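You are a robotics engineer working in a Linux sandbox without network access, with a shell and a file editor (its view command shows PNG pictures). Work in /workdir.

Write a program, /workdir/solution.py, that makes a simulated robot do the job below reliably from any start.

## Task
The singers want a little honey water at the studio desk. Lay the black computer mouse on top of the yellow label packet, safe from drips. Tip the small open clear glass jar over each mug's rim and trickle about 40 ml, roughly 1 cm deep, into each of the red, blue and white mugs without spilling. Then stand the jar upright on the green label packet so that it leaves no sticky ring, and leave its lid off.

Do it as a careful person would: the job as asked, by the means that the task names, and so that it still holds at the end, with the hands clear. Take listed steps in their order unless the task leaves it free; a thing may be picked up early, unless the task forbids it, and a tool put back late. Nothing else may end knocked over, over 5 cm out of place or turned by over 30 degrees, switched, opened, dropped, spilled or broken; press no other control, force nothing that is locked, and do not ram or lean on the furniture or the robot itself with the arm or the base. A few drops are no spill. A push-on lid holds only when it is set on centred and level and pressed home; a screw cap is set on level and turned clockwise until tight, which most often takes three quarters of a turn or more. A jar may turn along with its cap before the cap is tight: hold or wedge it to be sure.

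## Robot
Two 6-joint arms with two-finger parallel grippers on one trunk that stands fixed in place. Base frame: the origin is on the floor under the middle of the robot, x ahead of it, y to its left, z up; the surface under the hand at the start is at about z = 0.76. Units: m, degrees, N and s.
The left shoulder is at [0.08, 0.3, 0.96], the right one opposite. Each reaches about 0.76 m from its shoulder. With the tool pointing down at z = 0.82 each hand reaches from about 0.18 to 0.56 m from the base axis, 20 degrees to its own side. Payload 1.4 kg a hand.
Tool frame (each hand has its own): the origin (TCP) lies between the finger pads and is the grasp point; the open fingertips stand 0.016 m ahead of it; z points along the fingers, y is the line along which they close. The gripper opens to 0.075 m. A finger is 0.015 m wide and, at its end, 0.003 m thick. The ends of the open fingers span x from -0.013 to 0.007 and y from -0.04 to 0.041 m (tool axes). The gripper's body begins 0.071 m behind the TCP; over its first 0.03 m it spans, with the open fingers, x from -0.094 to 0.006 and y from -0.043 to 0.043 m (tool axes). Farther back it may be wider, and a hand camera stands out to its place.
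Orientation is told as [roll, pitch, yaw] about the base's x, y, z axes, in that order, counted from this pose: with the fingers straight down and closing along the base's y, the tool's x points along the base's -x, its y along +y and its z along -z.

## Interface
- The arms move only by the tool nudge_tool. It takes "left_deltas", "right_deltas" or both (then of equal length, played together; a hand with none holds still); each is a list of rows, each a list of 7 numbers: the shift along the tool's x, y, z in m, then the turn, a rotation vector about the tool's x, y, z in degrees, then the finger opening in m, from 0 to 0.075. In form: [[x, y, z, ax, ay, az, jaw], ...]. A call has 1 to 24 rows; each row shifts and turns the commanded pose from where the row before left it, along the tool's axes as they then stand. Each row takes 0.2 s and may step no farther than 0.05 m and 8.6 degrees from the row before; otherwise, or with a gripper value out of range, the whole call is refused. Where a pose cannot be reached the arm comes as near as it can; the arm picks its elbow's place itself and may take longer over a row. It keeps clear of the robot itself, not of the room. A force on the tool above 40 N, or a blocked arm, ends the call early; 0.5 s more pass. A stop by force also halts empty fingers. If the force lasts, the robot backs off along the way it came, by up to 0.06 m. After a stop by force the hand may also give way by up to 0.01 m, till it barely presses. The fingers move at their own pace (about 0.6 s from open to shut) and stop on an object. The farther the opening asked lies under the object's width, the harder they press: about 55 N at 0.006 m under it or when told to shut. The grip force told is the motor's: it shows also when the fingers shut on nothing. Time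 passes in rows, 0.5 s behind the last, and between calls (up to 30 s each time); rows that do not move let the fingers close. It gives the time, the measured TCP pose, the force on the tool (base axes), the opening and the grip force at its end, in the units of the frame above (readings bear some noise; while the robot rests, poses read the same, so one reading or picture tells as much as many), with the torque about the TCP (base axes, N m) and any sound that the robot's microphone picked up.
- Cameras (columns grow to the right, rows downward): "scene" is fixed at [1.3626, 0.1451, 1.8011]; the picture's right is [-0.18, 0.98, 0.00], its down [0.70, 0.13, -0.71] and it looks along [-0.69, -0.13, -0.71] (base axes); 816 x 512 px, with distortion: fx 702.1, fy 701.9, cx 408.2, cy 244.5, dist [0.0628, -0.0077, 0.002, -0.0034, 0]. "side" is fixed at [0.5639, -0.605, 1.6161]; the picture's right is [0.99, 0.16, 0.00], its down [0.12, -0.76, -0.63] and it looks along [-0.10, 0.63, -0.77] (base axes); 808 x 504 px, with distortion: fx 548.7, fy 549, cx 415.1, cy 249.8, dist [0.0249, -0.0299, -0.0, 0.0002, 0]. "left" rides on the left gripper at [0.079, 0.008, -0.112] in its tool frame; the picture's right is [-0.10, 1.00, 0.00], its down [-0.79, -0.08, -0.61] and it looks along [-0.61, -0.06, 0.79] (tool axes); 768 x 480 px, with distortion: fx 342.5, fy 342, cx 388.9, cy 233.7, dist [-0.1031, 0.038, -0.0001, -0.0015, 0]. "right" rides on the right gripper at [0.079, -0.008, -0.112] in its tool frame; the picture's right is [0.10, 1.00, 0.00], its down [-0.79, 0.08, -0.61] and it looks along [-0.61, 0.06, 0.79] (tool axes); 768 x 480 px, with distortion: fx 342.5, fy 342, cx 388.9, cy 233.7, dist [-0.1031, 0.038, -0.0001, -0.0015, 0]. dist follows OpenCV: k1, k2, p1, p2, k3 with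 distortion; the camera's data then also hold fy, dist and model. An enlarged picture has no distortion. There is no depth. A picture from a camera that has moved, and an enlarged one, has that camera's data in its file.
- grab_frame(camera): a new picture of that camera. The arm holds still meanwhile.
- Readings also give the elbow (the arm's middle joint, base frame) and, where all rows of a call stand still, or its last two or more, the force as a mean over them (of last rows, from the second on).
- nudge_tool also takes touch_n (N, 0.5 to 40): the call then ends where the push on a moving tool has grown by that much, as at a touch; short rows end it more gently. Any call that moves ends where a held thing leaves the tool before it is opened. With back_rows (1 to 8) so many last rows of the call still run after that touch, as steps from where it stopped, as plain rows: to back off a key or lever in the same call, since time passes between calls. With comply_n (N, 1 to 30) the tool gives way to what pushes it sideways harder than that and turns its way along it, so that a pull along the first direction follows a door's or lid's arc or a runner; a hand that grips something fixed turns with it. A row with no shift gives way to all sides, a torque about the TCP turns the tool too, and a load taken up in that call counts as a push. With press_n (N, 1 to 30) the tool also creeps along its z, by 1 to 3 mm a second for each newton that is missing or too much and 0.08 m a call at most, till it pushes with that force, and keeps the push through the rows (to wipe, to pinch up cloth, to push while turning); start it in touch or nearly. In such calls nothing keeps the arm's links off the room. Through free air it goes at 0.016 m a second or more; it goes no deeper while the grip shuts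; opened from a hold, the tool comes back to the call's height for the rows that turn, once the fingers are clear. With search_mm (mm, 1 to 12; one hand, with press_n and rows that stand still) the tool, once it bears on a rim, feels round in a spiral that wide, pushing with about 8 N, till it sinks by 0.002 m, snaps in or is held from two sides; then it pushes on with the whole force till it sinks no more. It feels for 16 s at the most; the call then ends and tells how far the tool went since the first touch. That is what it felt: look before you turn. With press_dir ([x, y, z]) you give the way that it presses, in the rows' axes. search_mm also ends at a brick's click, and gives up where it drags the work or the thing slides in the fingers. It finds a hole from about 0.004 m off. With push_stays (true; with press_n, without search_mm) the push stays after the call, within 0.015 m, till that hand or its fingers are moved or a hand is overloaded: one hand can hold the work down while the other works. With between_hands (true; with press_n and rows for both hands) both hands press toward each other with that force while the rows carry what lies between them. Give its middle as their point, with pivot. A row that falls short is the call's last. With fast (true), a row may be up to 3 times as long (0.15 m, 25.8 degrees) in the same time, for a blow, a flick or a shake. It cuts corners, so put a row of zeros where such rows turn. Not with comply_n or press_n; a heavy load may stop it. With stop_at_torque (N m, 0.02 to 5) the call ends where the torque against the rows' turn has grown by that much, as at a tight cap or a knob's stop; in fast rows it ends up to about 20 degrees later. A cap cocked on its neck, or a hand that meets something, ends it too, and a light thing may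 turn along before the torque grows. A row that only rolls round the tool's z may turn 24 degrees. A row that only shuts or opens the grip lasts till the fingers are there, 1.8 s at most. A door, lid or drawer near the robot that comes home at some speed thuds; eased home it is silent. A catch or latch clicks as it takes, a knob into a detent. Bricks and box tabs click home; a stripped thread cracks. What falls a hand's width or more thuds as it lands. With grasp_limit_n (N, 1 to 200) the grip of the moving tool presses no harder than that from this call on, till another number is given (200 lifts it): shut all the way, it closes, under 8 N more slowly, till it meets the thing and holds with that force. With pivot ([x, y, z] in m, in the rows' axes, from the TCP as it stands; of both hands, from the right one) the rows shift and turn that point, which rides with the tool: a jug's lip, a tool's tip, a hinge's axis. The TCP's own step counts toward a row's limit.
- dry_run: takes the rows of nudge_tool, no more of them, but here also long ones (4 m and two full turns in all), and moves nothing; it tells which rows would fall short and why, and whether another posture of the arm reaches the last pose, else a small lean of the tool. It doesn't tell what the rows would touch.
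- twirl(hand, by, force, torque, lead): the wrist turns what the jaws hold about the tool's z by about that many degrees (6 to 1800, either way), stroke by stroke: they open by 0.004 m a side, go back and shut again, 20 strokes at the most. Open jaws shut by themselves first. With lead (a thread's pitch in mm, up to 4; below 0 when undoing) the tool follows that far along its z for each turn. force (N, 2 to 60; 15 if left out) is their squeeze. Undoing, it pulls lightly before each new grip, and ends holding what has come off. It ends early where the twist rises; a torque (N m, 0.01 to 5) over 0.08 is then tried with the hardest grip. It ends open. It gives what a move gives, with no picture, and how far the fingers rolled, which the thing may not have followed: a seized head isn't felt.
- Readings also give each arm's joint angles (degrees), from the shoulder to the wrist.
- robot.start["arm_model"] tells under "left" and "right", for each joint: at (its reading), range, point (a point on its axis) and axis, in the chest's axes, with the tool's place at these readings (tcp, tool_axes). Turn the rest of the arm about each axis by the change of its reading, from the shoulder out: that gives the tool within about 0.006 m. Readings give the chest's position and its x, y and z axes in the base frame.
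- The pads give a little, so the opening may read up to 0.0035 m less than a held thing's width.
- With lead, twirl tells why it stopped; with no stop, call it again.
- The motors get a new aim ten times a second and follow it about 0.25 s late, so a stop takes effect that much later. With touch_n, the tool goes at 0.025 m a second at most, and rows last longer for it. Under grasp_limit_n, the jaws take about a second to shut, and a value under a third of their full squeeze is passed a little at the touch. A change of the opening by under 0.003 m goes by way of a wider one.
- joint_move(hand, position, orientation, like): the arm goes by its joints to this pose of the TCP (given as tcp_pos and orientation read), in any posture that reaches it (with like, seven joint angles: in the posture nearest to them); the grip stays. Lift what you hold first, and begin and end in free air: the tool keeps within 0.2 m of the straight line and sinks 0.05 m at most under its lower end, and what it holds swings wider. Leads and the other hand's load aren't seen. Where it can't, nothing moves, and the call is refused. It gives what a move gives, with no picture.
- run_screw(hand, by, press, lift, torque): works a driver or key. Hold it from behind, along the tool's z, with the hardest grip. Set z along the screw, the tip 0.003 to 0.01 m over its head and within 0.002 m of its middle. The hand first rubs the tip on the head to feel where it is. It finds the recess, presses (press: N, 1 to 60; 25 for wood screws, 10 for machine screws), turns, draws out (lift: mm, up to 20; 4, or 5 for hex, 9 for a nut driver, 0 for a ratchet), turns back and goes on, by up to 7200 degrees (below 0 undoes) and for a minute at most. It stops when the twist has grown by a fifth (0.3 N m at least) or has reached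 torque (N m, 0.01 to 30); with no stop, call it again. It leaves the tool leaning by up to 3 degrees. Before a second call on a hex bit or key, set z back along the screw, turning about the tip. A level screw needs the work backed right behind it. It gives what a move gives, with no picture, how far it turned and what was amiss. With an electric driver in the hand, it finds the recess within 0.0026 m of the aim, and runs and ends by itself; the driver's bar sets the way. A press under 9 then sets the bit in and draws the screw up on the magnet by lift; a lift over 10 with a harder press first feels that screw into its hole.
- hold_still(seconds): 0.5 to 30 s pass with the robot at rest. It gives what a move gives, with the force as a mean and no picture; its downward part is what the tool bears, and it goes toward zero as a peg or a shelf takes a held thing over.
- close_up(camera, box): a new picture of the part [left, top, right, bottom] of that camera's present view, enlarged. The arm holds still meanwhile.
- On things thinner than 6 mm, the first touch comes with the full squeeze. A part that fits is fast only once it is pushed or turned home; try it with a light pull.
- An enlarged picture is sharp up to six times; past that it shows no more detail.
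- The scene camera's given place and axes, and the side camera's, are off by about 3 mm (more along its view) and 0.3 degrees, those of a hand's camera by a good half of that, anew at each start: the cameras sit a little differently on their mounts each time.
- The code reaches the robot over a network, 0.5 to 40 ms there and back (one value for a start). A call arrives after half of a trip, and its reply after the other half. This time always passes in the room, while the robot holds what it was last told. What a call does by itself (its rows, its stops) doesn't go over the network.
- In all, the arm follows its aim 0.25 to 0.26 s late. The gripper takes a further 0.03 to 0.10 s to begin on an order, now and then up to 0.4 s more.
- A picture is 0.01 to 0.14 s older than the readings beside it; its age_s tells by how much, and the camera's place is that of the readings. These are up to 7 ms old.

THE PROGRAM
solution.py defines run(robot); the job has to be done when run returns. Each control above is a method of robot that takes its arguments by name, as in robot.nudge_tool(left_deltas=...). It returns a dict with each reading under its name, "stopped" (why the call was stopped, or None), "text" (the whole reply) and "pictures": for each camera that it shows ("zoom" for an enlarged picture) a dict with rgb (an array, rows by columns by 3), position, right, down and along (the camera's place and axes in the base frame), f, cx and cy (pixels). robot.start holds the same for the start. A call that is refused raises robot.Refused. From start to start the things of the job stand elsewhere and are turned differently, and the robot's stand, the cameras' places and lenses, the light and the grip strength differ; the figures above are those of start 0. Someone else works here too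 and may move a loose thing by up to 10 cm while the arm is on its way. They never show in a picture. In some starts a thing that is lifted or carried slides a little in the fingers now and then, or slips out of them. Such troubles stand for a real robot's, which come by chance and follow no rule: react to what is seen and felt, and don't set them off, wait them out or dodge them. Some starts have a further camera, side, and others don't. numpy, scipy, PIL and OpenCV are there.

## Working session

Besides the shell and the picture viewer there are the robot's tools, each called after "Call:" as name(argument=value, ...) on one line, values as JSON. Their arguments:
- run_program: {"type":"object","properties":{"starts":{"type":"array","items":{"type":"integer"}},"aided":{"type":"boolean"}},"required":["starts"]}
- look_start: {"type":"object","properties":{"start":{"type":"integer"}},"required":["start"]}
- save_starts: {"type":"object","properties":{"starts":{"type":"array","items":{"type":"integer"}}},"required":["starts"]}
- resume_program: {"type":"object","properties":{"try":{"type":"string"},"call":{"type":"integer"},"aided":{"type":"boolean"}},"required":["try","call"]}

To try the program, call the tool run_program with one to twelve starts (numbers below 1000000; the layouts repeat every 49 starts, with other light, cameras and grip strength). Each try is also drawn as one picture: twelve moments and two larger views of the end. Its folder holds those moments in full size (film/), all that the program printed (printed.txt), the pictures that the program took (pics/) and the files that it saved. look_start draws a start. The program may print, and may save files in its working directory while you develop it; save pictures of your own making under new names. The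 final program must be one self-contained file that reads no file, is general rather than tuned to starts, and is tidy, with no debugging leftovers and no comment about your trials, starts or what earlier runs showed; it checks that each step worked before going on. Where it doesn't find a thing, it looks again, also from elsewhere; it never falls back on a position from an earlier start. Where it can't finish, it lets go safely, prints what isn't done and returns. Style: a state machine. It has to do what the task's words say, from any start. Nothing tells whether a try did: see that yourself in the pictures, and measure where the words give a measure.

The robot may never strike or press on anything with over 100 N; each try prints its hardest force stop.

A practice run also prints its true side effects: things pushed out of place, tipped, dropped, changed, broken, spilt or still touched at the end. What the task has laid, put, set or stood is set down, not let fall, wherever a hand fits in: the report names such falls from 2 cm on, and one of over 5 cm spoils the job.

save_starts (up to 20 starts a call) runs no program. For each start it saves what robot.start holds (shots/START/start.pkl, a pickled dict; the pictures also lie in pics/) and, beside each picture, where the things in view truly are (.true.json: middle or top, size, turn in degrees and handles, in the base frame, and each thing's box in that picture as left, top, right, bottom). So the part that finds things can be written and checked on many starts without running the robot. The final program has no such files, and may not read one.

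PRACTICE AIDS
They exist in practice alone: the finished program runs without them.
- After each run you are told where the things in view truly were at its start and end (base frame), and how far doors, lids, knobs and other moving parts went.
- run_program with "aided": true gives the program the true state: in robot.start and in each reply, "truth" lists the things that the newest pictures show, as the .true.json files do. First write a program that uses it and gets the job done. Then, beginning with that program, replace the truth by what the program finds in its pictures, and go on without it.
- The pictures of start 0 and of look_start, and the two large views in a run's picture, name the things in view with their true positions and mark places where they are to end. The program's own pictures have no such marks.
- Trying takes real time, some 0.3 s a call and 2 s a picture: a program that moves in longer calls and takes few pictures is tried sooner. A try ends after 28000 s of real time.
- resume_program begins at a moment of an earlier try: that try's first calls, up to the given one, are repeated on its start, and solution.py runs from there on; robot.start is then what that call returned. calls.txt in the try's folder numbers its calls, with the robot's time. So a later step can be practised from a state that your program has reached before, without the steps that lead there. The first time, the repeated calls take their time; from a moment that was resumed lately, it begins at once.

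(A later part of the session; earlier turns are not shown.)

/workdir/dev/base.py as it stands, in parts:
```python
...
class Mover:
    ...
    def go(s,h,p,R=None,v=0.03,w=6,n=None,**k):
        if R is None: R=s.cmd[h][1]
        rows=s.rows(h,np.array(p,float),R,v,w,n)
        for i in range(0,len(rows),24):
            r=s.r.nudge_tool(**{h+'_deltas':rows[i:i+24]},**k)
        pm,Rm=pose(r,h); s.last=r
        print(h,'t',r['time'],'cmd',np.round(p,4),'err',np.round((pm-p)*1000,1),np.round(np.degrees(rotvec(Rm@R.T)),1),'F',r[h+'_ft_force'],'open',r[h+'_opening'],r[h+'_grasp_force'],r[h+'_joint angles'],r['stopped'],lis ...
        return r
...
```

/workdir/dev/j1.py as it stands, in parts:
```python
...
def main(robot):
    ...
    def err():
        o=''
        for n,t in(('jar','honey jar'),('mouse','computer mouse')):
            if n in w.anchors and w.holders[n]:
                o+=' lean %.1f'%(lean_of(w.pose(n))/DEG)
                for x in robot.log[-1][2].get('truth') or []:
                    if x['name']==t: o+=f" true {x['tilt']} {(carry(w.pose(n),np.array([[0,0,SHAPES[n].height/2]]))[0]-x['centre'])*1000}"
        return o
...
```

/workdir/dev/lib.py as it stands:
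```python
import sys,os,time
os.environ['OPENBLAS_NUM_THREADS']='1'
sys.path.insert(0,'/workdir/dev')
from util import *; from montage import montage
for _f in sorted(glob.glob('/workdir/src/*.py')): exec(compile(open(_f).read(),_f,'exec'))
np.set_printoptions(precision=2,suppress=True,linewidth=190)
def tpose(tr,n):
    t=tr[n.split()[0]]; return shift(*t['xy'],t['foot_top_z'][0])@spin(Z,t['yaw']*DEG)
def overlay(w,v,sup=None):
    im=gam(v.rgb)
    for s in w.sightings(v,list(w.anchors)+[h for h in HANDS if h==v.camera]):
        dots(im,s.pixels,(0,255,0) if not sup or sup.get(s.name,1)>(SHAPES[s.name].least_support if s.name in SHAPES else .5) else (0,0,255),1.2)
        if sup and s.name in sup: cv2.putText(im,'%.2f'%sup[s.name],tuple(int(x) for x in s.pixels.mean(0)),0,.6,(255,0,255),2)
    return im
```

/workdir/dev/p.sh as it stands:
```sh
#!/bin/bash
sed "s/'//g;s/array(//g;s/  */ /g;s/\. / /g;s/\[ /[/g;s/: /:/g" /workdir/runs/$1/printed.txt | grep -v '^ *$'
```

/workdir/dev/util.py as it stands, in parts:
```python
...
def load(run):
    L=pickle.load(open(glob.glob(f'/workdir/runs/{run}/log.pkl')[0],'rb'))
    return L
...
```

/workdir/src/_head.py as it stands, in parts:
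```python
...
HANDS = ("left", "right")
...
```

```bash
cd /workdir && dev/p.sh 012_start15 | grep -A12 -E "^88 R" | cut -c1-130; echo; dev/p.sh 012_start22 | grep -E "^([A-Z_]+:|plan j|\{)|slide.*True|thud" | cut -c1-130 | head; dev/p.sh 012_start28 | grep -B7 -A9 "^POUR" | cut -c1-120;  dev/p.sh 012_start1 | awk '/== pour/{p=1} /set_down/{p=0} p' | grep -v "slide.*False" | cut -c1-100
```

```text
88 R 127.5 [725 -73 955] e [-0.1 -0.2 0.4] 0.2 o67.2 F15 
== survey 88 right jar [red, blue, white]
90 R 134.4 [329 -621 989] e [0.8 -0.2 4.9] 0.6 o67.2 F4 
 91 g ri lean 0.6 true 4 [-6.8 10.5 9.7]
92 L 135.4 [272 552 999] e [-0.6 0.1 -1.6] 0.4 o75.0 F4 
 93 g le lean 0.6 true 4 [-6.8 10.6 9.6]
 94 c sc m:57 lean 0.6 true 4 [-6.8 10.6 9.6]
 95 c si m:79 lean 0.6 true 4 [-6.7 10.3 9.8]
== decide 95 right jar [red, blue, white]
== pour 95 right jar [red, blue, white]
== set_down 95 right jar [red, blue, white]
SET_DOWN:stopped in row 8 (right hand):the held thing left the tool; the commanded pose is now the measured one
== recover 96 right jar []

plan jar 4.7 left 52.69047304696279 3
TAKE:stopped in row 10 (left hand):the held thing left the tool; the commanded pose is now the measured one
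plan jar 4.3 left 52.69047304696279 3
TAKE:not where it was:third mug
plan jar 8.0 left 58.49842637366365 3
TAKE:stopped in row 14 (left hand):the held thing left the tool; the commanded pose is now the measured one
plan jar 7.8 left 58.49842637366365 3
TAKE:stopped in row 17 (left hand):the held thing left the tool; the commanded pose is now the measured one
SURVEY:not found:jar
SURVEY:not found:jar
 78 slide right False [-2.9 -2.1 52.7] dip 24.8 lean 0.5 true 0 [-4.1 5.8 -2.4]
79 R 119.4 [686 36 936] e [2 -4.1 5.5] 0.5 o68.2 F11 
 80 g ri 3:93 lean 26.0 true 26 [-2.2 3.2 0 ]
81 R 122.2 [696 33 925] e [-1.6 -0.4 -9.1] 1.3 o68.2 F3 
 82 g ri 3:96 lean 52.8 true 52 [-3.5 1.5 0.2]
 83 slide scene False [-2.9 -2.1 52.7] dip 24.8 lean 52.8 true 52 [-3.5 1.5 0.2]
 84 slide right False [-2.9 -2.1 52.7] dip 24.8 lean 52.8 true 52 [-3.5 1.5 0.2]
POUR:stopped in row 2 (right hand):the arm was blocked; the commanded pose is now the measured one
== recover 85 right jar [red, blue, white]
86 R 127.0 [694 32 915] e [-4 -1 -11.7] 2.0 o68.2 F9 
87 R 128.9 [689 30 942] e [2 0.2 -12.1] 1.1 o68.2 F15 
88 R 130.9 [667 54 939] e [-3.4 -2.4 -18 ] 1.8 o68.2 F12 
89 R 132.2 [657 48 938] e [-0 0.5 -5.5] 0.5 o68.2 F11 
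== survey 89 right jar [red, blue, white]
91 R 139.5 [329 -621 990] e [3.9 -0.8 20.1] 3.8 o68.2 F6 
 92 g ri lean 3.8 true 3 [-7.9 -7.7 4.7]
93 L 140.5 [272 552 1000] e [0.2 1.2 0.4] 0.4 o75.0 F0 
== pour 72 right jar [red, blue, white]
73 R 120.1 [637 65 932] e [-0.7 0.5 0.7] 0.5 o67.1 F13 
 74 g ri 3:81 lean 0.8 true 3 [-10 0.4 -0.9]
77 R 124.4 [631 82 931] e [-0.3 0.9 7.8] 0.6 o67.1 F7 
 78 g ri 3:94 lean 26.2 true 26 [-9.9 0.3 -1.9]
79 R 127.3 [629 91 922] e [0.3 -0.7 1.5] 0.4 o67.1 F2 
 80 g ri 3:88 lean 52.9 true 52 [-11.3 0.2 -0.8]
 81 slide scene True [-0.8 -1 48 ] dip 33.0 lean 51.8 true 52 [-11.2 0.1 -0.7]
POUR:the jar slid in the fingers
== recover 82 right jar [red, blue, white]
83 R 131.2 [627 84 935] e [0.7 -0.2 -3.4] 0.2 o67.1 F13 
84 R 133.2 [636 64 925] e [-1.5 -1.3 -5.8] 0.8 o67.1 F5 
85 R 134.3 [634 63 934] e [0.6 0.3 0.4] 0.5 o67.1 F6 
== survey 85 right jar [red, blue, white]
87 R 141.8 [329 -621 990] e [2.2 -3 5.2] 0.6 o67.1 F5 
 88 g ri lean 0.5 true 2 [-11.1 -1.7 2.3]
89 L 142.9 [272 552 1000] e [0.1 -0.4 -0.6] 0.3 o75.1 F3 
 90 g le lean 0.6 true 2 [-11 -2.6 2.3]
 91 c sc m:74 lean 0.6 true 2 [-11 -2.6 2.3]
== decide 91 right jar [red, blue, white]
== pour 91 right jar [red, blue, white]
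93 R 150.6 [626 58 932] e [-2.5 3.7 6.2] 0.8 o67.1 F19 
 94 g ri 3:87 lean 0.8 true 4 [-9.9 -0.5 3.8]
 96 slide right True [-0.8 -1 54.6] dip 33.0 lean 0.8 true 4 [-9.8 -0.4 -2.8]
== pour 96 right jar [red, blue, white]
97 R 153.4 [626 57 939] e [0.1 0.3 -1.3] 0.3 o67.1 F11 
 98 g ri 3:91 lean 0.3 true 3 [-9.3 -1 -2.2]
 99 slide scene True [-0.8 -1 54.6] dip 37.0 lean 3.9 true 3 [-8.9 -0.8 -2.1]
== pour 100 right jar [red, blue, white]
101 R 156.5 [626 57 939] e [0.9 -1.4 11.7] 1.6 o67.1 F9 
 102 g ri lean 1.6 true 3 [1.3 5 26.7]
 103 c sc 3:88 lean 1.6 true 3 [1.4 5.7 26.8]
106 R 161.2 [626 75 937] e [-1.9 -2.1 -5.8] 0.8 o67.1 F13 
 107 g ri 3:92 lean 26.1 true 26 [-6.5 1.2 -2.1]
108 R 164.1 [629 85 925] e [3.5 -0.6 -1.8] 0.6 o67.1 F4 
 109 g ri 3:89 lean 52.2 true 52 [-9.9 0.7 -1.5]
112 R 167.1 [629 85 925] e [-1.9 -0.7 -9.2] 1.3 o67.1 F5 
 113 g ri 3:92 lean 52.4 true 52 [-11.2 0.6 -1.8]
114 R 168.5 [629 85 925] e [-0.9 -0.9 0.9] 0.2 o67.1 F17 
 115 g ri 3:90 lean 52.3 true 52 [-10.7 0.9 -1 ]
116 R 170.9 [630 84 916] e [0.9 -0.3 2.5] 0.2 o67.1 F14 
117 R 172.8 [627 79 934] e [0.6 0.2 9.3] 1.2 o67.1 F12 
118 R 175.4 [626 57 939] e [1 1.2 12.1] 1.4 o67.1 F7 
== decide 120 right jar [red, blue, white]
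== pour 120 right jar [red, blue, white]
121 R 180.5 [648 -260 939] e [-1.7 -2.1 -12.2] 2.0 o67.1 F13 
 122 g ri 3:87 g:96 1:95 lean 1.9 true 1 [-10.9 -4.5 2.9]
125 R 185.3 [653 -277 936] e [-0.6 4 -2.7] 0.4 o67.1 F6 
 126 g ri 3:86 1:85 g:95 lean 29.9 true 29 [-11 -4.2 2.9]
127 R 188.5 [654 -282 923] e [-1.9 3.8 -1.9] 0.6 o67.1 F1 
 128 g ri 1:73 g:90 lean 59.4 true 59 [-10.8 -4.1 1 ]
131 R 191.6 [654 -282 923] e [0.4 -1.3 -0.9] 0.4 o67.1 F3 
 132 g ri 1:69 g:91 lean 60.2 true 60 [-10.1 -3.8 0.4]
133 R 194.1 [653 -279 911] e [-1.4 0.1 -2.2] 0.3 o67.1 F1 
134 R 196.1 [654 -281 931] e [0.7 1.2 -6.9] 0.7 o67.1 F6 
135 R 198.6 [648 -261 939] e [0.7 -1.4 1.7] 0.4 o67.1 F8 
 137 slide right True [-2 -2.5 57.4] dip 37.0 lean 0.3 true 2 [-10.7 -1 -4 ]
== decide 137 right jar [red, blue, white]
== pour 137 right jar [red, blue, white]
138 R 202.6 [505 -363 942] e [-0.1 -0.9 -1.8] 0.4 o67.1 F5 
 139 g ri 3:82 g:95 1:72 lean 0.4 true 2 [-11.4 -5.3 0.3]
 140 c sc 2:92 lean 0.4 true 2 [-11.3 -5.2 0.3]
143 R 207.7 [507 -380 937] e [2 2.4 0.8] 0.4 o67.1 F2 
 144 g ri g:96 2:72 3:74 1:77 lean 34.0 true 33 [-9.2 -5.7 0.7]
145 R 210.8 [507 -382 921] e [-3.4 1.1 -5.4] 0.7 o67.1 F1 
 146 g ri 2:86 lean 67.5 true 67 [-8.9 -6.2 -1 ]
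149 R 213.7 [507 -382 921] e [-1.9 0.2 -3.7] 0.6 o67.1 F5 
 150 g ri 2:90 lean 67.9 true 67 [-7.8 -5.9 -1.9]
151 R 215.1 [507 -382 921] e [0.6 -1 3.3] 0.5 o67.1 F5 
 152 g ri 2:85 lean 67.8 true 67 [-7.9 -5.9 -2.2]
153 R 216.4 [507 -382 921] e [1.1 0.3 2.6] 0.6 o67.1 F2 
 154 g ri 2:82 lean 67.7 true 67 [-7.3 -5.4 -2.2]
155 R 218.8 [506 -376 925] e [-2.4 -0 -2.1] 0.7 o67.1 F1 
156 R 220.7 [507 -383 930] e [-0.9 -0.5 0.5] 0.3 o67.1 F4 
157 R 223.3 [505 -363 942] e [-0.4 0.2 0.7] 0.2 o67.1 F4 
== decide 159 right jar [red, blue, white]
```

```bash
cd /workdir && dev/p.sh 012_start22 | grep -B5 -E "^TAKE:stopped in row 1[47]" | cut -c1-120; cat > dev/tr.py <<'E'
from lib import *
L=load(sys.argv[1]); a,b=map(int,sys.argv[2:4]); nm=sys.argv[4] if len(sys.argv)>4 else 'honey jar'
for i in range(a,b+1):
    n,k,r=L[i]; print(i,n,[(t['centre'],t['tilt'],t['yaw']) for t in r.get('truth') or [] if t['name']==nm],r.get('stopped') and r['text'][:600].replace('\n','; ') or '', [r.get(h+'_grasp_force') for h in HANDS] if n[0]=='n' else '')
E
python3 dev/tr.py 012_start22 66 69; python3 dev/tr.py 012_start28 85 85;  python3 - <<'E'
import sys; sys.path.insert(0,'dev')
from lib import *
L=load('012_start28'); print(np.array(L[85][1]['right_deltas'])*[1000,1000,1000,1,1,1,1]); 
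for i in (79,81,85,86): print(L[i][2]['right_joint angles'])
for s in (49,1,5,8,12,13,15,17,19,22,28,35):
    L=load(f'012_start{s}'); print(s,sorted({(round(r[h+'_opening']*1000),round(r[h+'_grasp_force'])) for n,k,r in L if n=='nudge_tool' for h in HANDS if r[h+'_opening']<.073}))
E
```

```text
123 L 164.2 [537 124 818] e [-3.5 0.3 -1 ] 0.1 o74.9 F3 
 124 g le 1:32 j:75 g:99 3:66 2:65 
 125 c sc 1:98 
126 L 166.6 [534 124 817] e [0.1 0.2 0.3] 0.3 o69.3 F5 
127 L 167.9 [534 124 817] e [0.4 -0.4 1.3] 0.3 o69.3 F3 
TAKE:stopped in row 14 (left hand):the held thing left the tool; the commanded pose is now the measured one
--
158 L 206.5 [532 119 818] e [0.1 -0.8 -0.1] 0.5 o74.5 F4 
 159 g le 1:44 3:66 j:81 g:98 2:65 
 160 c sc 1:98 
161 L 209.0 [533 119 818] e [0.1 -0.3 0.3] 0.2 o68.6 F4 
162 L 210.3 [533 119 818] e [1.2 -0.2 2.2] 0.4 o68.6 F4 
TAKE:stopped in row 17 (left hand):the held thing left the tool; the commanded pose is now the measured one
66 grab_frame [([0.548, 0.118, 0.808], 0, 59.0)]  
67 nudge_tool [([0.548, 0.118, 0.808], 0, 59.0)]  [54.2, 0.1]
68 nudge_tool [([0.549, 0.118, 0.808], 0, 59.0)]  [53.8, 0.0]
69 nudge_tool [([0.544, 0.116, 0.808], 0, 61.0)] time: 104.8; left_tcp_pos: [0.558, 0.1131, 0.916]; left_orientation: [-8.5, -73.2, -23.6]; left_ft_force: [1.3, -0.9, 1.4]; left_torque: [0.04, 0.09, 0.02]; left_opening: 0.0; left_grasp_force: 41.5; left_joint angles: [15.8, 25.5, 0.0, 120.9, -39.1, 74.1, -2.3]; left_elbow: [0.1889, 0.2639, 1.1981]; right_tcp_pos: [0.2711, -0.552, 0.9992]; right_orientation: [0.0, -20.1, -49.9]; right_ft_force: [0.4, 0.0, 0.4]; right_torque: [0.02, 0.03, 0.01]; right_opening: 0.0749; right_grasp_force: 0.0; right_joint angles: [-50.1, 3.4, 0.0, 96.5, 59.9, 90.0, -0.2]; right_elbow: [0.083, -0.3269, 1.2241]; left joints allow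  [41.5, 0.0]
85 nudge_tool [([0.695, 0.027, 0.889], 51, 72.0)] time: 125.5; left_tcp_pos: [0.2759, 0.5533, 1.0026]; left_orientation: [-0.2, -20.1, 49.1]; left_ft_force: [-0.1, -0.5, 0.2]; left_torque: [0.01, 0.02, 0.01]; left_opening: 0.075; left_grasp_force: 0.1; left_joint angles: [-49.7, 4.4, 0.0, 94.8, 60.7, 89.6, -0.5]; left_elbow: [0.0862, 0.331, 1.2227]; right_tcp_pos: [0.6889, 0.0347, 0.9096]; right_orientation: [-63.1, -27.4, 95.4]; right_ft_force: [-0.3, -0.3, -0.7]; right_torque: [0.03, -0.03, 0.05]; right_opening: 0.0682; right_grasp_force: 56.3; right_joint angles: [34.1, 67.1, 0.0, 44.8, 2.6, 104.2, -53.5]; right_elbow: [0.278, -0.152, 1.063]; right joints  [0.1, 56.3]
[[ -7.64 -17.58  -3.37   1.54  -1.66   1.7    0.  ]
 [  0.     0.    -0.     0.     0.     0.     0.  ]]
[30.0, 63.2, 0.0, 38.8, 10.8, 90.5, -32.0]
[34.3, 66.9, 0.0, 42.6, 1.3, 105.1, -54.3]
[34.1, 67.1, 0.0, 44.8, 2.6, 104.2, -53.5]
[34.3, 66.9, 0.0, 43.6, 2.2, 104.5, -54.1]
49 [(65, 55), (65, 56), (68, 54), (68, 55)]
1 [(64, 51), (64, 52), (64, 54), (67, 52), (67, 53), (68, 54)]
5 [(65, 49), (65, 50), (67, 49), (67, 50), (68, 50)]
8 [(65, 52), (65, 53), (67, 52), (67, 53), (68, 52), (68, 53)]
12 [(65, 56), (65, 57), (67, 56), (67, 57), (67, 58)]
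13 [(65, 53), (65, 54), (67, 53), (67, 54)]
15 [(0, 43), (65, 57), (67, 54), (67, 55), (67, 56), (68, 57)]
17 [(0, 41), (65, 58), (65, 59), (67, 59), (68, 51), (68, 52), (68, 53), (68, 54), (69, 56), (69, 58), (69, 59), (69, 60), (70, 59)]
19 [(65, 54), (65, 55), (68, 54), (68, 55), (68, 56), (69, 54), (69, 55)]
22 [(0, 36), (0, 40), (0, 42), (65, 54), (69, 54)]
28 [(65, 55), (65, 56), (68, 55), (68, 56), (68, 57)]
35 [(0, 40), (0, 44), (63, 56), (64, 55), (64, 56), (65, 56), (69, 55), (69, 56)]
```

View /workdir/runs/012_start1/film.png

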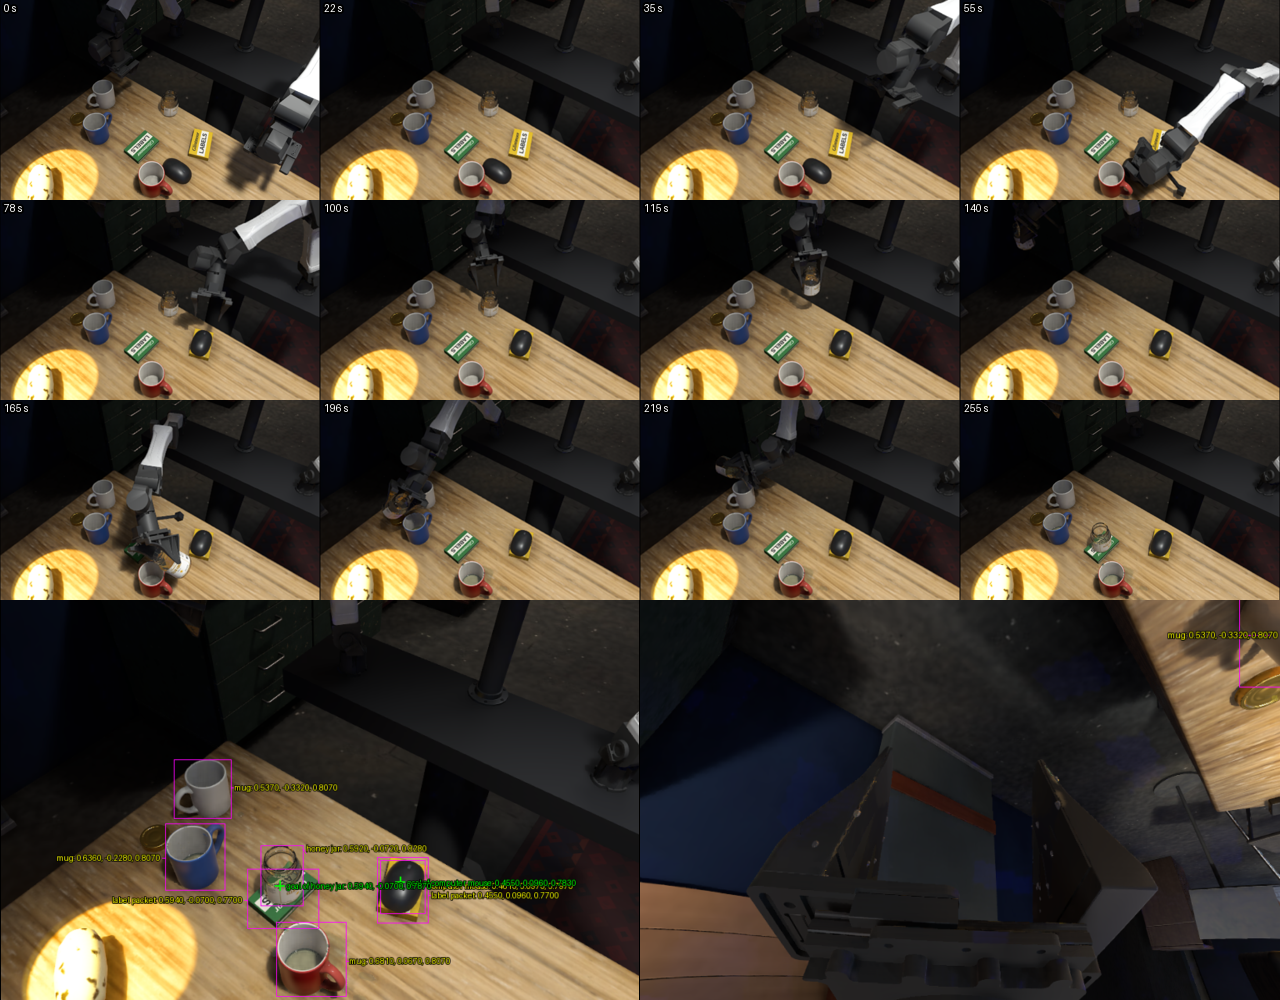

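```bash
cd /workdir && wc -l src/*.py && cat src/_head.py src/a_geometry.py src/b_shapes.py
```

```text
   62 src/_head.py
  146 src/a_geometry.py
  235 src/b_shapes.py
  114 src/c_view.py
  394 src/d_world.py
   68 src/e_arm.py
  165 src/f_plan.py
  323 src/g_job.py
 1507 total
"""Lays the mouse on the yellow packet, pours honey water into three mugs, stands the jar on the green packet.

A Kalman filter fits outline models of the things to the pictures of all cameras, and so learns both
where the things are and how far the arms truly are from their readings. A planner picks grips and
pouring poses with room to spare, and a state machine (Job) carries the steps out and checks them.
"""
from collections import namedtuple
from enum import Enum, auto

import cv2
import numpy as np
from scipy.linalg import block_diag
from scipy.spatial.transform import Rotation

X, Y, Z = 0, 1, 2
DEG = np.pi / 180
HANDS = ("left", "right")
DESK_Z = 0.76

# The job.
SERVING_ORDER = ("red", "blue", "white")
PORTION = 40.0  # ml
LEAST_PORTION = 30.0
NEWTON_PER_ML = 0.0098
GOALS = {"mouse": "yellow packet", "jar": "green packet"}
MOST_SETBACKS = 9

# Standard deviations of what the readings and the cameras' data get wrong.
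FIXED_MOUNT_ERROR = np.array([0.003, 0.003, 0.006, 0.3 * DEG, 0.3 * DEG, 0.3 * DEG])
HAND_MOUNT_ERROR = np.array([0.0015, 0.0015, 0.002, 0.17 * DEG, 0.17 * DEG, 0.17 * DEG])
ARM_ERRORS = {"offset": np.full(6, 2.2 * DEG), "play": np.full(6, 0.7 * DEG),
              "flex": np.array([0.2, 0.2, 0.2, 0.6, 0.6, 0.6]) * DEG}  # flex: for each N m of load
PLAY_TRAVEL = 30 * DEG  # the joints' play is new after so much travel

# The arms.
OPEN = 0.075
LEAST_HOLD = 0.03  # fingers that are closer than this are empty
FRICTION = np.array([0.17, 0.5, 0.45, 0.35, 0.25, 0.23]) * DEG  # by so much a moving joint trails at least
STIFFNESS = np.array([80.0, 80.0, 80.0, 10.0, 10.0, 10.0])  # of the joints, N m a radian
LEAST_ELBOW = 8 * DEG
LINK_BALLS = [np.array([(x, 0, 0, 0.05) for x in (0.07, 0.135, 0.2, 0.264)]),
              np.array([(0.06, 0, 0.045, 0.045), (0.11, 0, 0.035, 0.04), (0.16, 0, 0.022, 0.04),
                        (0.21, 0, 0.01, 0.04), (0.252, 0, 0, 0.048)]),
              np.array([(0.035, 0, 0.05, 0.04), (0.074, 0, 0.06, 0.044)])]
IN_GRIP = np.array([1, 0, 1, 0, 1, 0])  # the shifts and turns, in tool axes, that the jaws leave a thing

# The ways of the hands.
CRUISE_Z = DESK_Z + 0.127  # hands and loads travel above this height
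BACK = 0.045  # an open hand comes and goes along its fingers for this far
NEAR_ENOUGH = np.array([0.004, 0.002, 0.004, 2 * DEG, 2 * DEG, 2 * DEG])  # in tool axes
PARKED = 50 * DEG  # outward swing of an arm that is out of the way
LOOKOUTS = np.array([50, -10, 85, 20, -25]) * DEG  # outward swings from which the desk is searched

# A thin stream creeps down the outside of the glass, so a portion is started and cut off briskly:
# the jar is tipped beyond the angle at which it would hold what is to stay in it, for a set time.
OVERSHOOT = 5.9 * DEG
POISE = 5 * DEG  # before that, the jar waits so far short of running over
TIPPING = (0.25, 0.55, 0.8, 0.97, 1, 1)  # share of the way from there, row by row
RIGHTING = np.array([7, 15, 23, 30, 35, 38]) * DEG
RIM_GAP = 0.012  # between the rims and the lowest point of jar and hand


# ----------------------------------------------------------------------------------------------
# Geometry. A pose is a 4 x 4 matrix; most helpers also take stacks of them.
# ----------------------------------------------------------------------------------------------

def unit(v):
    return v / np.maximum(np.linalg.norm(v, axis=-1, keepdims=True), 1e-12)


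def wrap(angle):
    return (angle + np.pi) % (2 * np.pi) - np.pi


def shift(x=0.0, y=0.0, z=0.0):
    offset = np.stack(np.broadcast_arrays(x, y, z), -1)
    pose = np.tile(np.eye(4), offset.shape[:-1] + (1, 1))
    pose[..., :3, 3] = offset
    return pose


def spin(axis, angle):
    """The pose that turns by angle about the axis X, Y or Z."""
    angle = np.asarray(angle, float)
    i, j = (axis + 1) % 3, (axis + 2) % 3
    pose = np.tile(np.eye(4), angle.shape + (1, 1))
    pose[..., i, i] = pose[..., j, j] = np.cos(angle)
    pose[..., j, i] = np.sin(angle)
    pose[..., i, j] = -pose[..., j, i]
    return pose


def inverse(pose):
    result = pose.copy()
    result[..., :3, :3] = np.swapaxes(pose[..., :3, :3], -1, -2)
    result[..., :3, 3:] = -result[..., :3, :3] @ pose[..., :3, 3:]
    return result


def carry(pose, points):
    """Points given in the frame of pose, told in the outer frame."""
    return points @ np.swapaxes(pose[..., :3, :3], -1, -2) + pose[..., None, :3, 3]


def from_step(step):
    """The pose for a shift and a rotation vector."""
    pose = np.eye(4)
    pose[:3, :3] = cv2.Rodrigues(np.array(step[3:], float))[0]
    pose[:3, 3] = step[:3]
    return pose


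def to_step(pose):
    return np.r_[pose[:3, 3], Rotation.from_matrix(pose[:3, :3]).as_rotvec()]


def apart(first, last, length, angle):
    """How many steps of this length and angle lie between two poses."""
    step = to_step(inverse(first) @ last)
    return max(np.linalg.norm(step[:3]) / length, np.linalg.norm(step[3:]) / angle)


def between(first, last, steps):
    """Evenly spaced poses on the straight way from first (left out) to last."""
    step, count = to_step(inverse(first) @ last), max(1, int(np.ceil(steps)))
    return np.array([first @ from_step(step * k / count) for k in range(1, count + 1)])


def pointing(heading, dip):
    """The tool's turn with level jaws and the fingers pointing dip below the given heading."""
    return spin(Z, heading) @ spin(Y, np.asarray(dip) + np.pi / 2)


def lean_of(pose):
    return np.arccos(np.clip(pose[..., 2, 2], -1, 1))


def grid(*ranges):
    """All combinations of the given values, one flat array for each range."""
    return [axis.ravel() for axis in np.meshgrid(*ranges, indexing="ij")]


class Chain:
    """Kinematics of one arm. Joints: swing, shoulder, elbow, wrist dip, wrist swing, roll."""

    def __init__(self, model, chest):
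        used = [0, 1, 3, 4, 5, 6]
        points = (np.array(model["point"]) + chest)[used]
        axes = np.array(model["axis"])[used]
        tool = shift(*(np.array(model["tcp"]) + chest))
        tool[:3, :3] = Rotation.from_matrix(np.array(model["tool_axes"]).T).as_matrix()
        wrist = points[5] + axes[5] * ((points[4] - points[5]) @ axes[5])
        self.foot = np.r_[points[0][:2], points[1][2]]
        self.lengths = np.linalg.norm(np.diff([self.foot, *points[1:4], wrist], axis=0), axis=1)
        self.wrist = carry(inverse(tool), wrist[None])[0]
        offsets = self.solve(tool)[0] - np.radians(model["at"])[used]
        offsets[[0, 4, 5]] = 0, -np.pi / 2, 0
        self.limits = np.radians(model["range"])[used] + offsets[:, None] + [DEG, -DEG]
        self.limits[2, 0] = LEAST_ELBOW

    def frames(self, joints):
        """The frames of shoulder, elbow, both wrist joints and the tool; links run along x."""
        q, lengths = np.moveaxis(np.asarray(joints), -1, 0), self.lengths
        shoulder = shift(*self.foot) @ spin(Z, q[0]) @ shift(lengths[0]) @ spin(Y, q[1])
        elbow = shoulder @ shift(lengths[1]) @ spin(Y, q[2])
        dip = elbow @ shift(lengths[2]) @ spin(Y, q[3])
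        swing = dip @ shift(lengths[3]) @ spin(Z, q[4])
        tool = swing @ spin(X, q[5]) @ spin(Y, np.pi / 2) @ shift(*-self.wrist)
        return shoulder, elbow, dip, swing, tool

    def tool(self, joints):
        return self.frames(joints)[-1]

    def levers(self, joints, point):
        """The torque on each joint for a newton of weight at a point of the tool."""
        heights = carry(self.tool(joints + 1e-5 * np.eye(7, 6)), point[None])[:, 0, 2]
        return (heights[6] - heights[:6]) / 1e-5

    def solve(self, pose):
        """Joint angles for a tool pose, and the reach that is left over (below 0: too far)."""
        offset, upper, fore, link = self.lengths
        wrist = carry(pose, self.wrist[None])[..., 0, :] - self.foot
        swing = np.arctan2(wrist[..., 1], wrist[..., 0])
        local = spin(Z, -swing) @ pose
        dip = np.arctan2(-local[..., 2, 2], local[..., 0, 2])
        aside = np.arcsin(np.clip(local[..., 1, 2], -1, 1))
        roll = np.arctan2(local[..., 1, 0], local[..., 1, 1])
        out = np.hypot(wrist[..., 0], wrist[..., 1]) - offset - link * np.cos(dip)
        up = wrist[..., 2] + link * np.sin(dip)
        span = np.hypot(out, up)
        elbow = np.arccos(np.clip((span ** 2 - upper ** 2 - fore ** 2) / (2 * upper * fore), -1, 1))
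        shoulder = -np.arctan2(up, out) - np.arctan2(fore * np.sin(elbow), upper + fore * np.cos(elbow))
        joints = np.stack([swing, shoulder, elbow, wrap(dip - shoulder - elbow), aside, roll], -1)
        return joints, upper + fore - span

    def confine(self, joints):
        """Joint angles within the limits; an elbow that is too straight is bent so that the tool hardly moves."""
        bend = max(LEAST_ELBOW - joints[2], 0)
        return np.clip(joints + bend * np.array([0, -0.49, 1, -0.51, 0, 0]), *self.limits.T)

    def sweep(self, first, last, steps):
        """Poses from first (left out) to last on which the wrist goes round the arm's foot."""
        swings = self.solve(np.array([first, last]))[0][:, 0]
        ends = spin(Z, -swings) @ shift(*-self.foot) @ np.array([first, last]) @ shift(*self.wrist)
        way = between(*ends, max(steps, abs(swings[1] - swings[0]) / (4 * DEG), apart(*ends, 0.02, 7 * DEG)))
        return shift(*self.foot) @ spin(Z, np.linspace(*swings, len(way) + 1)[1:]) @ way @ shift(*-self.wrist)


# ----------------------------------------------------------------------------------------------
# The things. Each has its origin in the middle of its underside. An outline is a pair of arrays:
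# the points at which an eye sees edges, and the directions of those edges.
# ----------------------------------------------------------------------------------------------

def join(*outlines):
    return tuple(np.vstack(part) for part in zip(*outlines))


def line(start, end, spacing=0.004):
    start, end = np.array(start, float), np.array(end, float)
    count = max(1, round(np.linalg.norm(end - start) / spacing))
    share = (np.arange(count)[:, None] + 0.5) / count
    return start + (end - start) * share, np.tile(unit(end - start), (count, 1))


def arc(radius, height, middle=0.0, half_angle=np.pi, spacing=0.004):
    count = max(2, round(2 * half_angle * radius / spacing))
    angle = middle + half_angle * ((2 * np.arange(count) + 1) / count - 1)
    cos, sin, zero = np.cos(angle), np.sin(angle), np.zeros(count)
    return np.stack([radius * cos, radius * sin, zero + height], 1), np.stack([-sin, cos, zero], 1)


def bearing(vector):
    return np.arctan2(vector[..., 1], vector[..., 0])


def flanks(eye, lower, upper):
    """Both side edges of a cone between two rings, each given as (radius, height)."""
    (r0, z0), (r1, z1) = lower, upper
    radius_at_eye = r0 + (r1 - r0) * (eye[2] - z0) / (z1 - z0)
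    half_angle = np.arccos(np.clip(radius_at_eye / max(np.hypot(*eye[:2]), 1e-6), -1, 1))
    return join(*[line([r0 * np.cos(a), r0 * np.sin(a), z0], [r1 * np.cos(a), r1 * np.sin(a), z1])
                  for a in (bearing(eye) - half_angle, bearing(eye) + half_angle)])


def tube_edge(eye, outline, radius):
    """One edge of a round tube that runs along an outline; the radius's sign picks the side."""
    points, tangents = outline
    return points + radius * unit(np.cross(tangents, eye - points)), tangents


def prism_distance(aside, height, bottom, top):
    """Distance from an upright prism, given the distance from its ground plan."""
    above = np.maximum(height - top, bottom - height)
    return np.hypot(np.maximum(aside, 0), np.maximum(above, 0)) + np.minimum(np.maximum(aside, above), 0)


def box_distance(points, low, high):
    outside = np.maximum(points - np.asarray(high), np.asarray(low) - points)
    return np.linalg.norm(np.maximum(outside, 0), axis=-1) + np.minimum(outside.max(axis=-1), 0)


class Mug:
    radius, height, extent = 0.039, 0.095, 0.08
    turns, least_tint, tint_weight, least_support = [0.0], 0.3, 0.3, 0.62
    handle_turns = spin(Z, np.arange(0, 360, 8) * DEG)
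    handle = [(0.046, 0, 0.0785), (0.053, 0, 0.0805), (0.061, 0, 0.077), (0.068, 0, 0.068), (0.0715, 0, 0.057),
              (0.071, 0, 0.046), (0.066, 0, 0.035), (0.059, 0, 0.025), (0.05, 0, 0.019), (0.044, 0, 0.017)]

    def outline(self, eye):
        near = bearing(eye)
        return join(flanks(eye, (self.radius, 0.008), (self.radius, 0.088)),
                    arc(self.radius, 0.003, near, 1.3),
                    tube_edge(eye, arc(0.038, 0.0935, near + np.pi, 1.7), 0.0016),
                    tube_edge(eye, arc(0.038, 0.0935, near, 1.5), -0.0016))

    def handle_outline(self, eye):
        core = join(*[line(a, b) for a, b in zip(self.handle, self.handle[1:])])
        points, tangents = join(tube_edge(eye, core, 0.0055), tube_edge(eye, core, -0.0055))
        probes = points[:, None] + unit(eye - points)[:, None] * np.arange(0, 0.15, 0.005)[:, None]
        shown = ((np.hypot(probes[..., 0], probes[..., 1]) > self.radius) | (probes[..., 2] > self.height)).all(1)
        return points[shown], tangents[shown]

    def skin(self, eye):
        """Points of the mouth, through which every mug shows its white inside."""
        return np.vstack([arc(radius, self.height, spacing=0.012)[0] for radius in (0.014, 0.03)])

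    def glaze(self, eye):
        """Points of the outside: the rim's bead, and the wall."""
        wall = [arc(self.radius, z, bearing(eye), 1.1, 0.012)[0] for z in np.linspace(0.012, 0.088, 6)]
        return np.vstack([arc(0.0396, 0.0935, bearing(eye), 1.4, 0.003)[0], *wall])

    def distance(self, points):
        body = prism_distance(np.hypot(points[..., 0], points[..., 1]) - 0.04, points[..., 2], 0, self.height)
        loop = np.hypot(points[..., 0] - 0.044, np.maximum(np.abs(points[..., 2] - 0.052) - 0.004, 0)) - 0.033
        return np.minimum(body, prism_distance(loop, points[..., 1], -0.007, 0.007))


class Packet:
    half, height, extent = np.array([0.055, 0.035]), 0.02, 0.066
    turns, least_tint, tint_weight, least_support = np.arange(0, 360, 6) * DEG, 0.15, 0.5, 0.78

    def outline(self, eye):
        corners = self.half * [(1, 1), (-1, 1), (-1, -1), (1, -1)]
        facing = [eye[0] > self.half[0], eye[1] > self.half[1], -eye[0] > self.half[0], -eye[1] > self.half[1]]
        parts = [line([-0.052, y, self.height], [0.052, y, self.height]) for y in (-0.0203, 0.0067)]
        for k in range(4):
            parts.append(line([*corners[k - 1], self.height], [*corners[k], self.height], 0.008 if facing[k] else 0.004))
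            if facing[k]:
                parts.append(line([*corners[k - 1], 0], [*corners[k], 0], 0.008))
            if facing[k] != facing[k - 3]:
                parts.append(line([*corners[k], 0], [*corners[k], self.height]))
        return join(*parts)

    def skin(self, eye):
        return np.vstack([line([-0.053, y, self.height], [0.053, y, self.height], 0.009)[0]
                          for y in (-0.031, -0.025, 0.031)])

    def distance(self, points):
        return box_distance(points, [*-self.half, 0], [*self.half, self.height])


class Mouse:
    width, height, extent = 0.065, 0.035, 0.05
    weight, balance = 0.9, 0.014
    turns, least_tint, tint_weight, least_support = np.arange(0, 180, 12) * DEG, 0.6, 0.3, 0.62
    rings = [(0.0327, 0.0484, 0.001), (0.0314, 0.0469, 0.015), (0.0231, 0.0351, 0.027), (0.01, 0.0166, 0.033)]

    def __init__(self):
        circle = arc(1.0, 0, spacing=0.13)[0][:, :2]
        plan = np.sign(circle) * np.abs(circle) ** 0.85
        self.vertices = np.vstack([np.c_[plan * (a, b), np.full(len(plan), z)] for a, b, z in self.rings])
        self.balls = np.c_[self.vertices[::3], np.zeros(len(self.vertices[::3]))]

    def outline(self, eye):
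        across = unit(np.cross(eye, [0.1, 0.2, 1]))
        rays = self.vertices - eye
        flat = rays @ np.stack([across, np.cross(unit(eye), across)], 1) / (rays @ unit(eye))[:, None]
        hull = cv2.convexHull(np.float32(1000 * flat), returnPoints=False).ravel()
        loop = np.r_[hull, hull[0]]
        way = np.r_[0, np.cumsum(np.linalg.norm(np.diff(flat[loop], axis=0), axis=1))]
        marks = np.stack([np.interp(np.linspace(0, way[-1], 73), way, axis) for axis in self.vertices[loop].T], 1)
        return (marks[1:] + marks[:-1]) / 2, unit(np.diff(marks, axis=0))

    def skin(self, eye):
        rim = self.outline(eye)[0][::4]
        return np.vstack([rim.mean(0) + share * (rim - rim.mean(0)) for share in (0.55, 0.85)])

    def distance(self, points):
        aside = np.hypot(points[..., 0], np.maximum(np.abs(points[..., 1]) - 0.016, 0)) - 0.033
        slope = 0.75 * aside + 0.66 * (points[..., 2] - 0.018)
        return np.maximum(prism_distance(aside, points[..., 2], 0, self.height), slope)


class Jar:
    radius, height, extent = 0.035, 0.096, 0.036
    width, lip_radius, highest_grip = 0.07, 0.026, 0.065
    weight, balance = 1.67, 0.037
    turns, least_tint, tint_weight, least_support = [0.0], 0.0, 0.1, 0.62
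    inside = [(0.0323, 0.005), (0.0323, 0.065), (0.0245, 0.08), (0.0245, 0.096)]
    full_level = 0.0545

    def __init__(self):
        rings = [(0.035, 0.002), (0.035, 0.024), (0.035, 0.046), (0.035, 0.066), (0.029, 0.082), (0.028, 0.095)]
        points = np.vstack([arc(radius, z, spacing=0.018)[0] for radius, z in rings])
        self.balls = np.c_[points, np.zeros(len(points))]
        self.full = 1e6 * np.pi * self.inside[0][0] ** 2 * (self.full_level - self.inside[0][1])
        self.tilts = np.arange(30, 100) * DEG
        self.capacities = np.array([self.capacity(tilt) for tilt in self.tilts])

    def capacity(self, tilt):
        """The millilitres that stay in the tilted jar."""
        radii, heights = np.transpose(self.inside)
        z = np.linspace(heights[0], heights[-1], 200)
        radius = np.interp(z, heights, radii)
        wet = np.clip(((heights[-1] - z) / np.tan(tilt) - radii[-1]) / radius, -1, 1)
        return 1e6 * np.ptp(z) * np.mean(radius ** 2 * (np.arccos(-wet) + wet * np.sqrt(1 - wet ** 2)))

    def brim_tilt(self, content):
        """The tilt at which so many millilitres reach the lip."""
        return np.interp(-content, -self.capacities, self.tilts)

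    def outline(self, eye):
        near = bearing(eye)
        return join(flanks(eye, (self.radius, 0.007), (self.radius, 0.063)),
                    flanks(eye, (0.0342, 0.067), (0.028, 0.079)),
                    flanks(eye, (0.027, 0.083), (0.0272, 0.095)),
                    arc(0.034, 0.0035, near, 1.3),
                    tube_edge(eye, arc(0.0255, 0.0945, near + np.pi, 1.6), 0.0013),
                    arc(0.0255, 0.0955, near, 1.3),
                    arc(0.0283, 0.0812, near, 1.5))

    def skin(self, eye):
        return np.vstack([arc(self.radius, z, bearing(eye), 1.1, 0.015)[0] for z in (0.015, 0.03, 0.045, 0.06)])

    def distance(self, points):
        radius = np.hypot(points[..., 0], points[..., 1])
        return np.minimum(prism_distance(radius - self.radius, points[..., 2], 0, 0.072),
                          prism_distance(radius - 0.029, points[..., 2], 0, self.height))


class Gripper:
    """The hand in the tool frame. A finger's y is counted outward from its pad."""
    pad_edge = np.array([(0.0052, 0, 0.0144), (-0.0038, 0, 0.0145), (-0.0192, 0, -0.0027), (-0.0342, 0, -0.0272)])
    back_edge = np.array([(0.0043, 0.0038, 0.0177), (0.0043, 0.0081, -0.007), (0.0043, 0.0111, -0.0152),
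                          (0.0043, 0.0252, -0.0481)])
    ribs = [[(0.006, 0.002, 0.016), (0.006, 0.008, -0.009), (0.006, 0.026, -0.05), (0.006, 0.026, -0.072)],
            [(-0.005, 0.002, 0.016), (-0.02, 0.003, -0.003), (-0.05, 0.013, -0.045), (-0.09, 0.026, -0.06)],
            [(0.006, 0, 0.004), (0.006, 0, -0.06)], [(-0.02, 0.026, -0.064), (-0.09, 0.026, -0.072)]]
    body = [*[(x, y, -0.075, 0.014) for x in (-0.082, -0.056, -0.03, -0.006) for y in (-0.034, -0.011, 0.011, 0.034)],
            (-0.044, 0, -0.105, 0.034), (-0.044, 0, -0.135, 0.034), (-0.044, 0, -0.166, 0.036),
            (0.0, 0, -0.128, 0.012), (0.022, 0, -0.128, 0.012), (0.044, 0, -0.128, 0.012),
            (0.064, 0, -0.126, 0.014), (0.086, -0.008, -0.121, 0.021), (0.086, 0.008, -0.121, 0.021)]

    @staticmethod
    def both_sides(points, opening):
        return [(np.asarray(points) + [0, opening / 2, 0]) * [1, side, 1] for side in (-1, 1)]

    def outline(self, opening):
        edges = self.both_sides(self.pad_edge, opening) + self.both_sides(self.back_edge, opening)
        return join(*[line(a, b, 0.003) for edge in edges for a, b in zip(edge, edge[1:])])

    def pieces(self, opening):
        """Convex pieces that together block the hand camera's view."""
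        root = [(-0.07, 0, -0.07), (0.006, 0, -0.07), (0.006, 0.028, -0.068), (-0.09, 0.028, -0.08)]
        plate = np.stack(grid([-0.09, 0.006], [-0.05, 0.05], [-0.12, -0.062]), 1)
        return [*self.both_sides([*self.pad_edge[:3], *self.back_edge[:2]], opening),
                *self.both_sides([*self.pad_edge[2:], *self.back_edge[1:], *root], opening), plate]

    def balls(self, opening):
        """Balls (x, y, z, radius) that stand for the hand when clearances are worked out."""
        finger = [np.linspace(a, b, 1 + int(np.linalg.norm(np.subtract(a, b)) / 0.02), endpoint=False)
                  for rib in self.ribs for a, b in zip(rib, rib[1:] + rib[-1:])]
        points = np.vstack(self.both_sides(np.vstack(finger), opening))
        return np.vstack([np.c_[points, np.zeros(len(points))], self.body])


MUG, PACKET, MOUSE, JAR, GRIPPER = Mug(), Packet(), Mouse(), Jar(), Gripper()
MUGS = ["first mug", "second mug", "third mug"]
SHAPES = {**dict.fromkeys(MUGS, MUG), "green packet": PACKET, "yellow packet": PACKET, "mouse": MOUSE, "jar": JAR}
SKINS = {**dict.fromkeys(MUGS, "white"), "green packet": "green", "yellow packet": "yellow",
         "mouse": "black", "jar": "wood"}
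```

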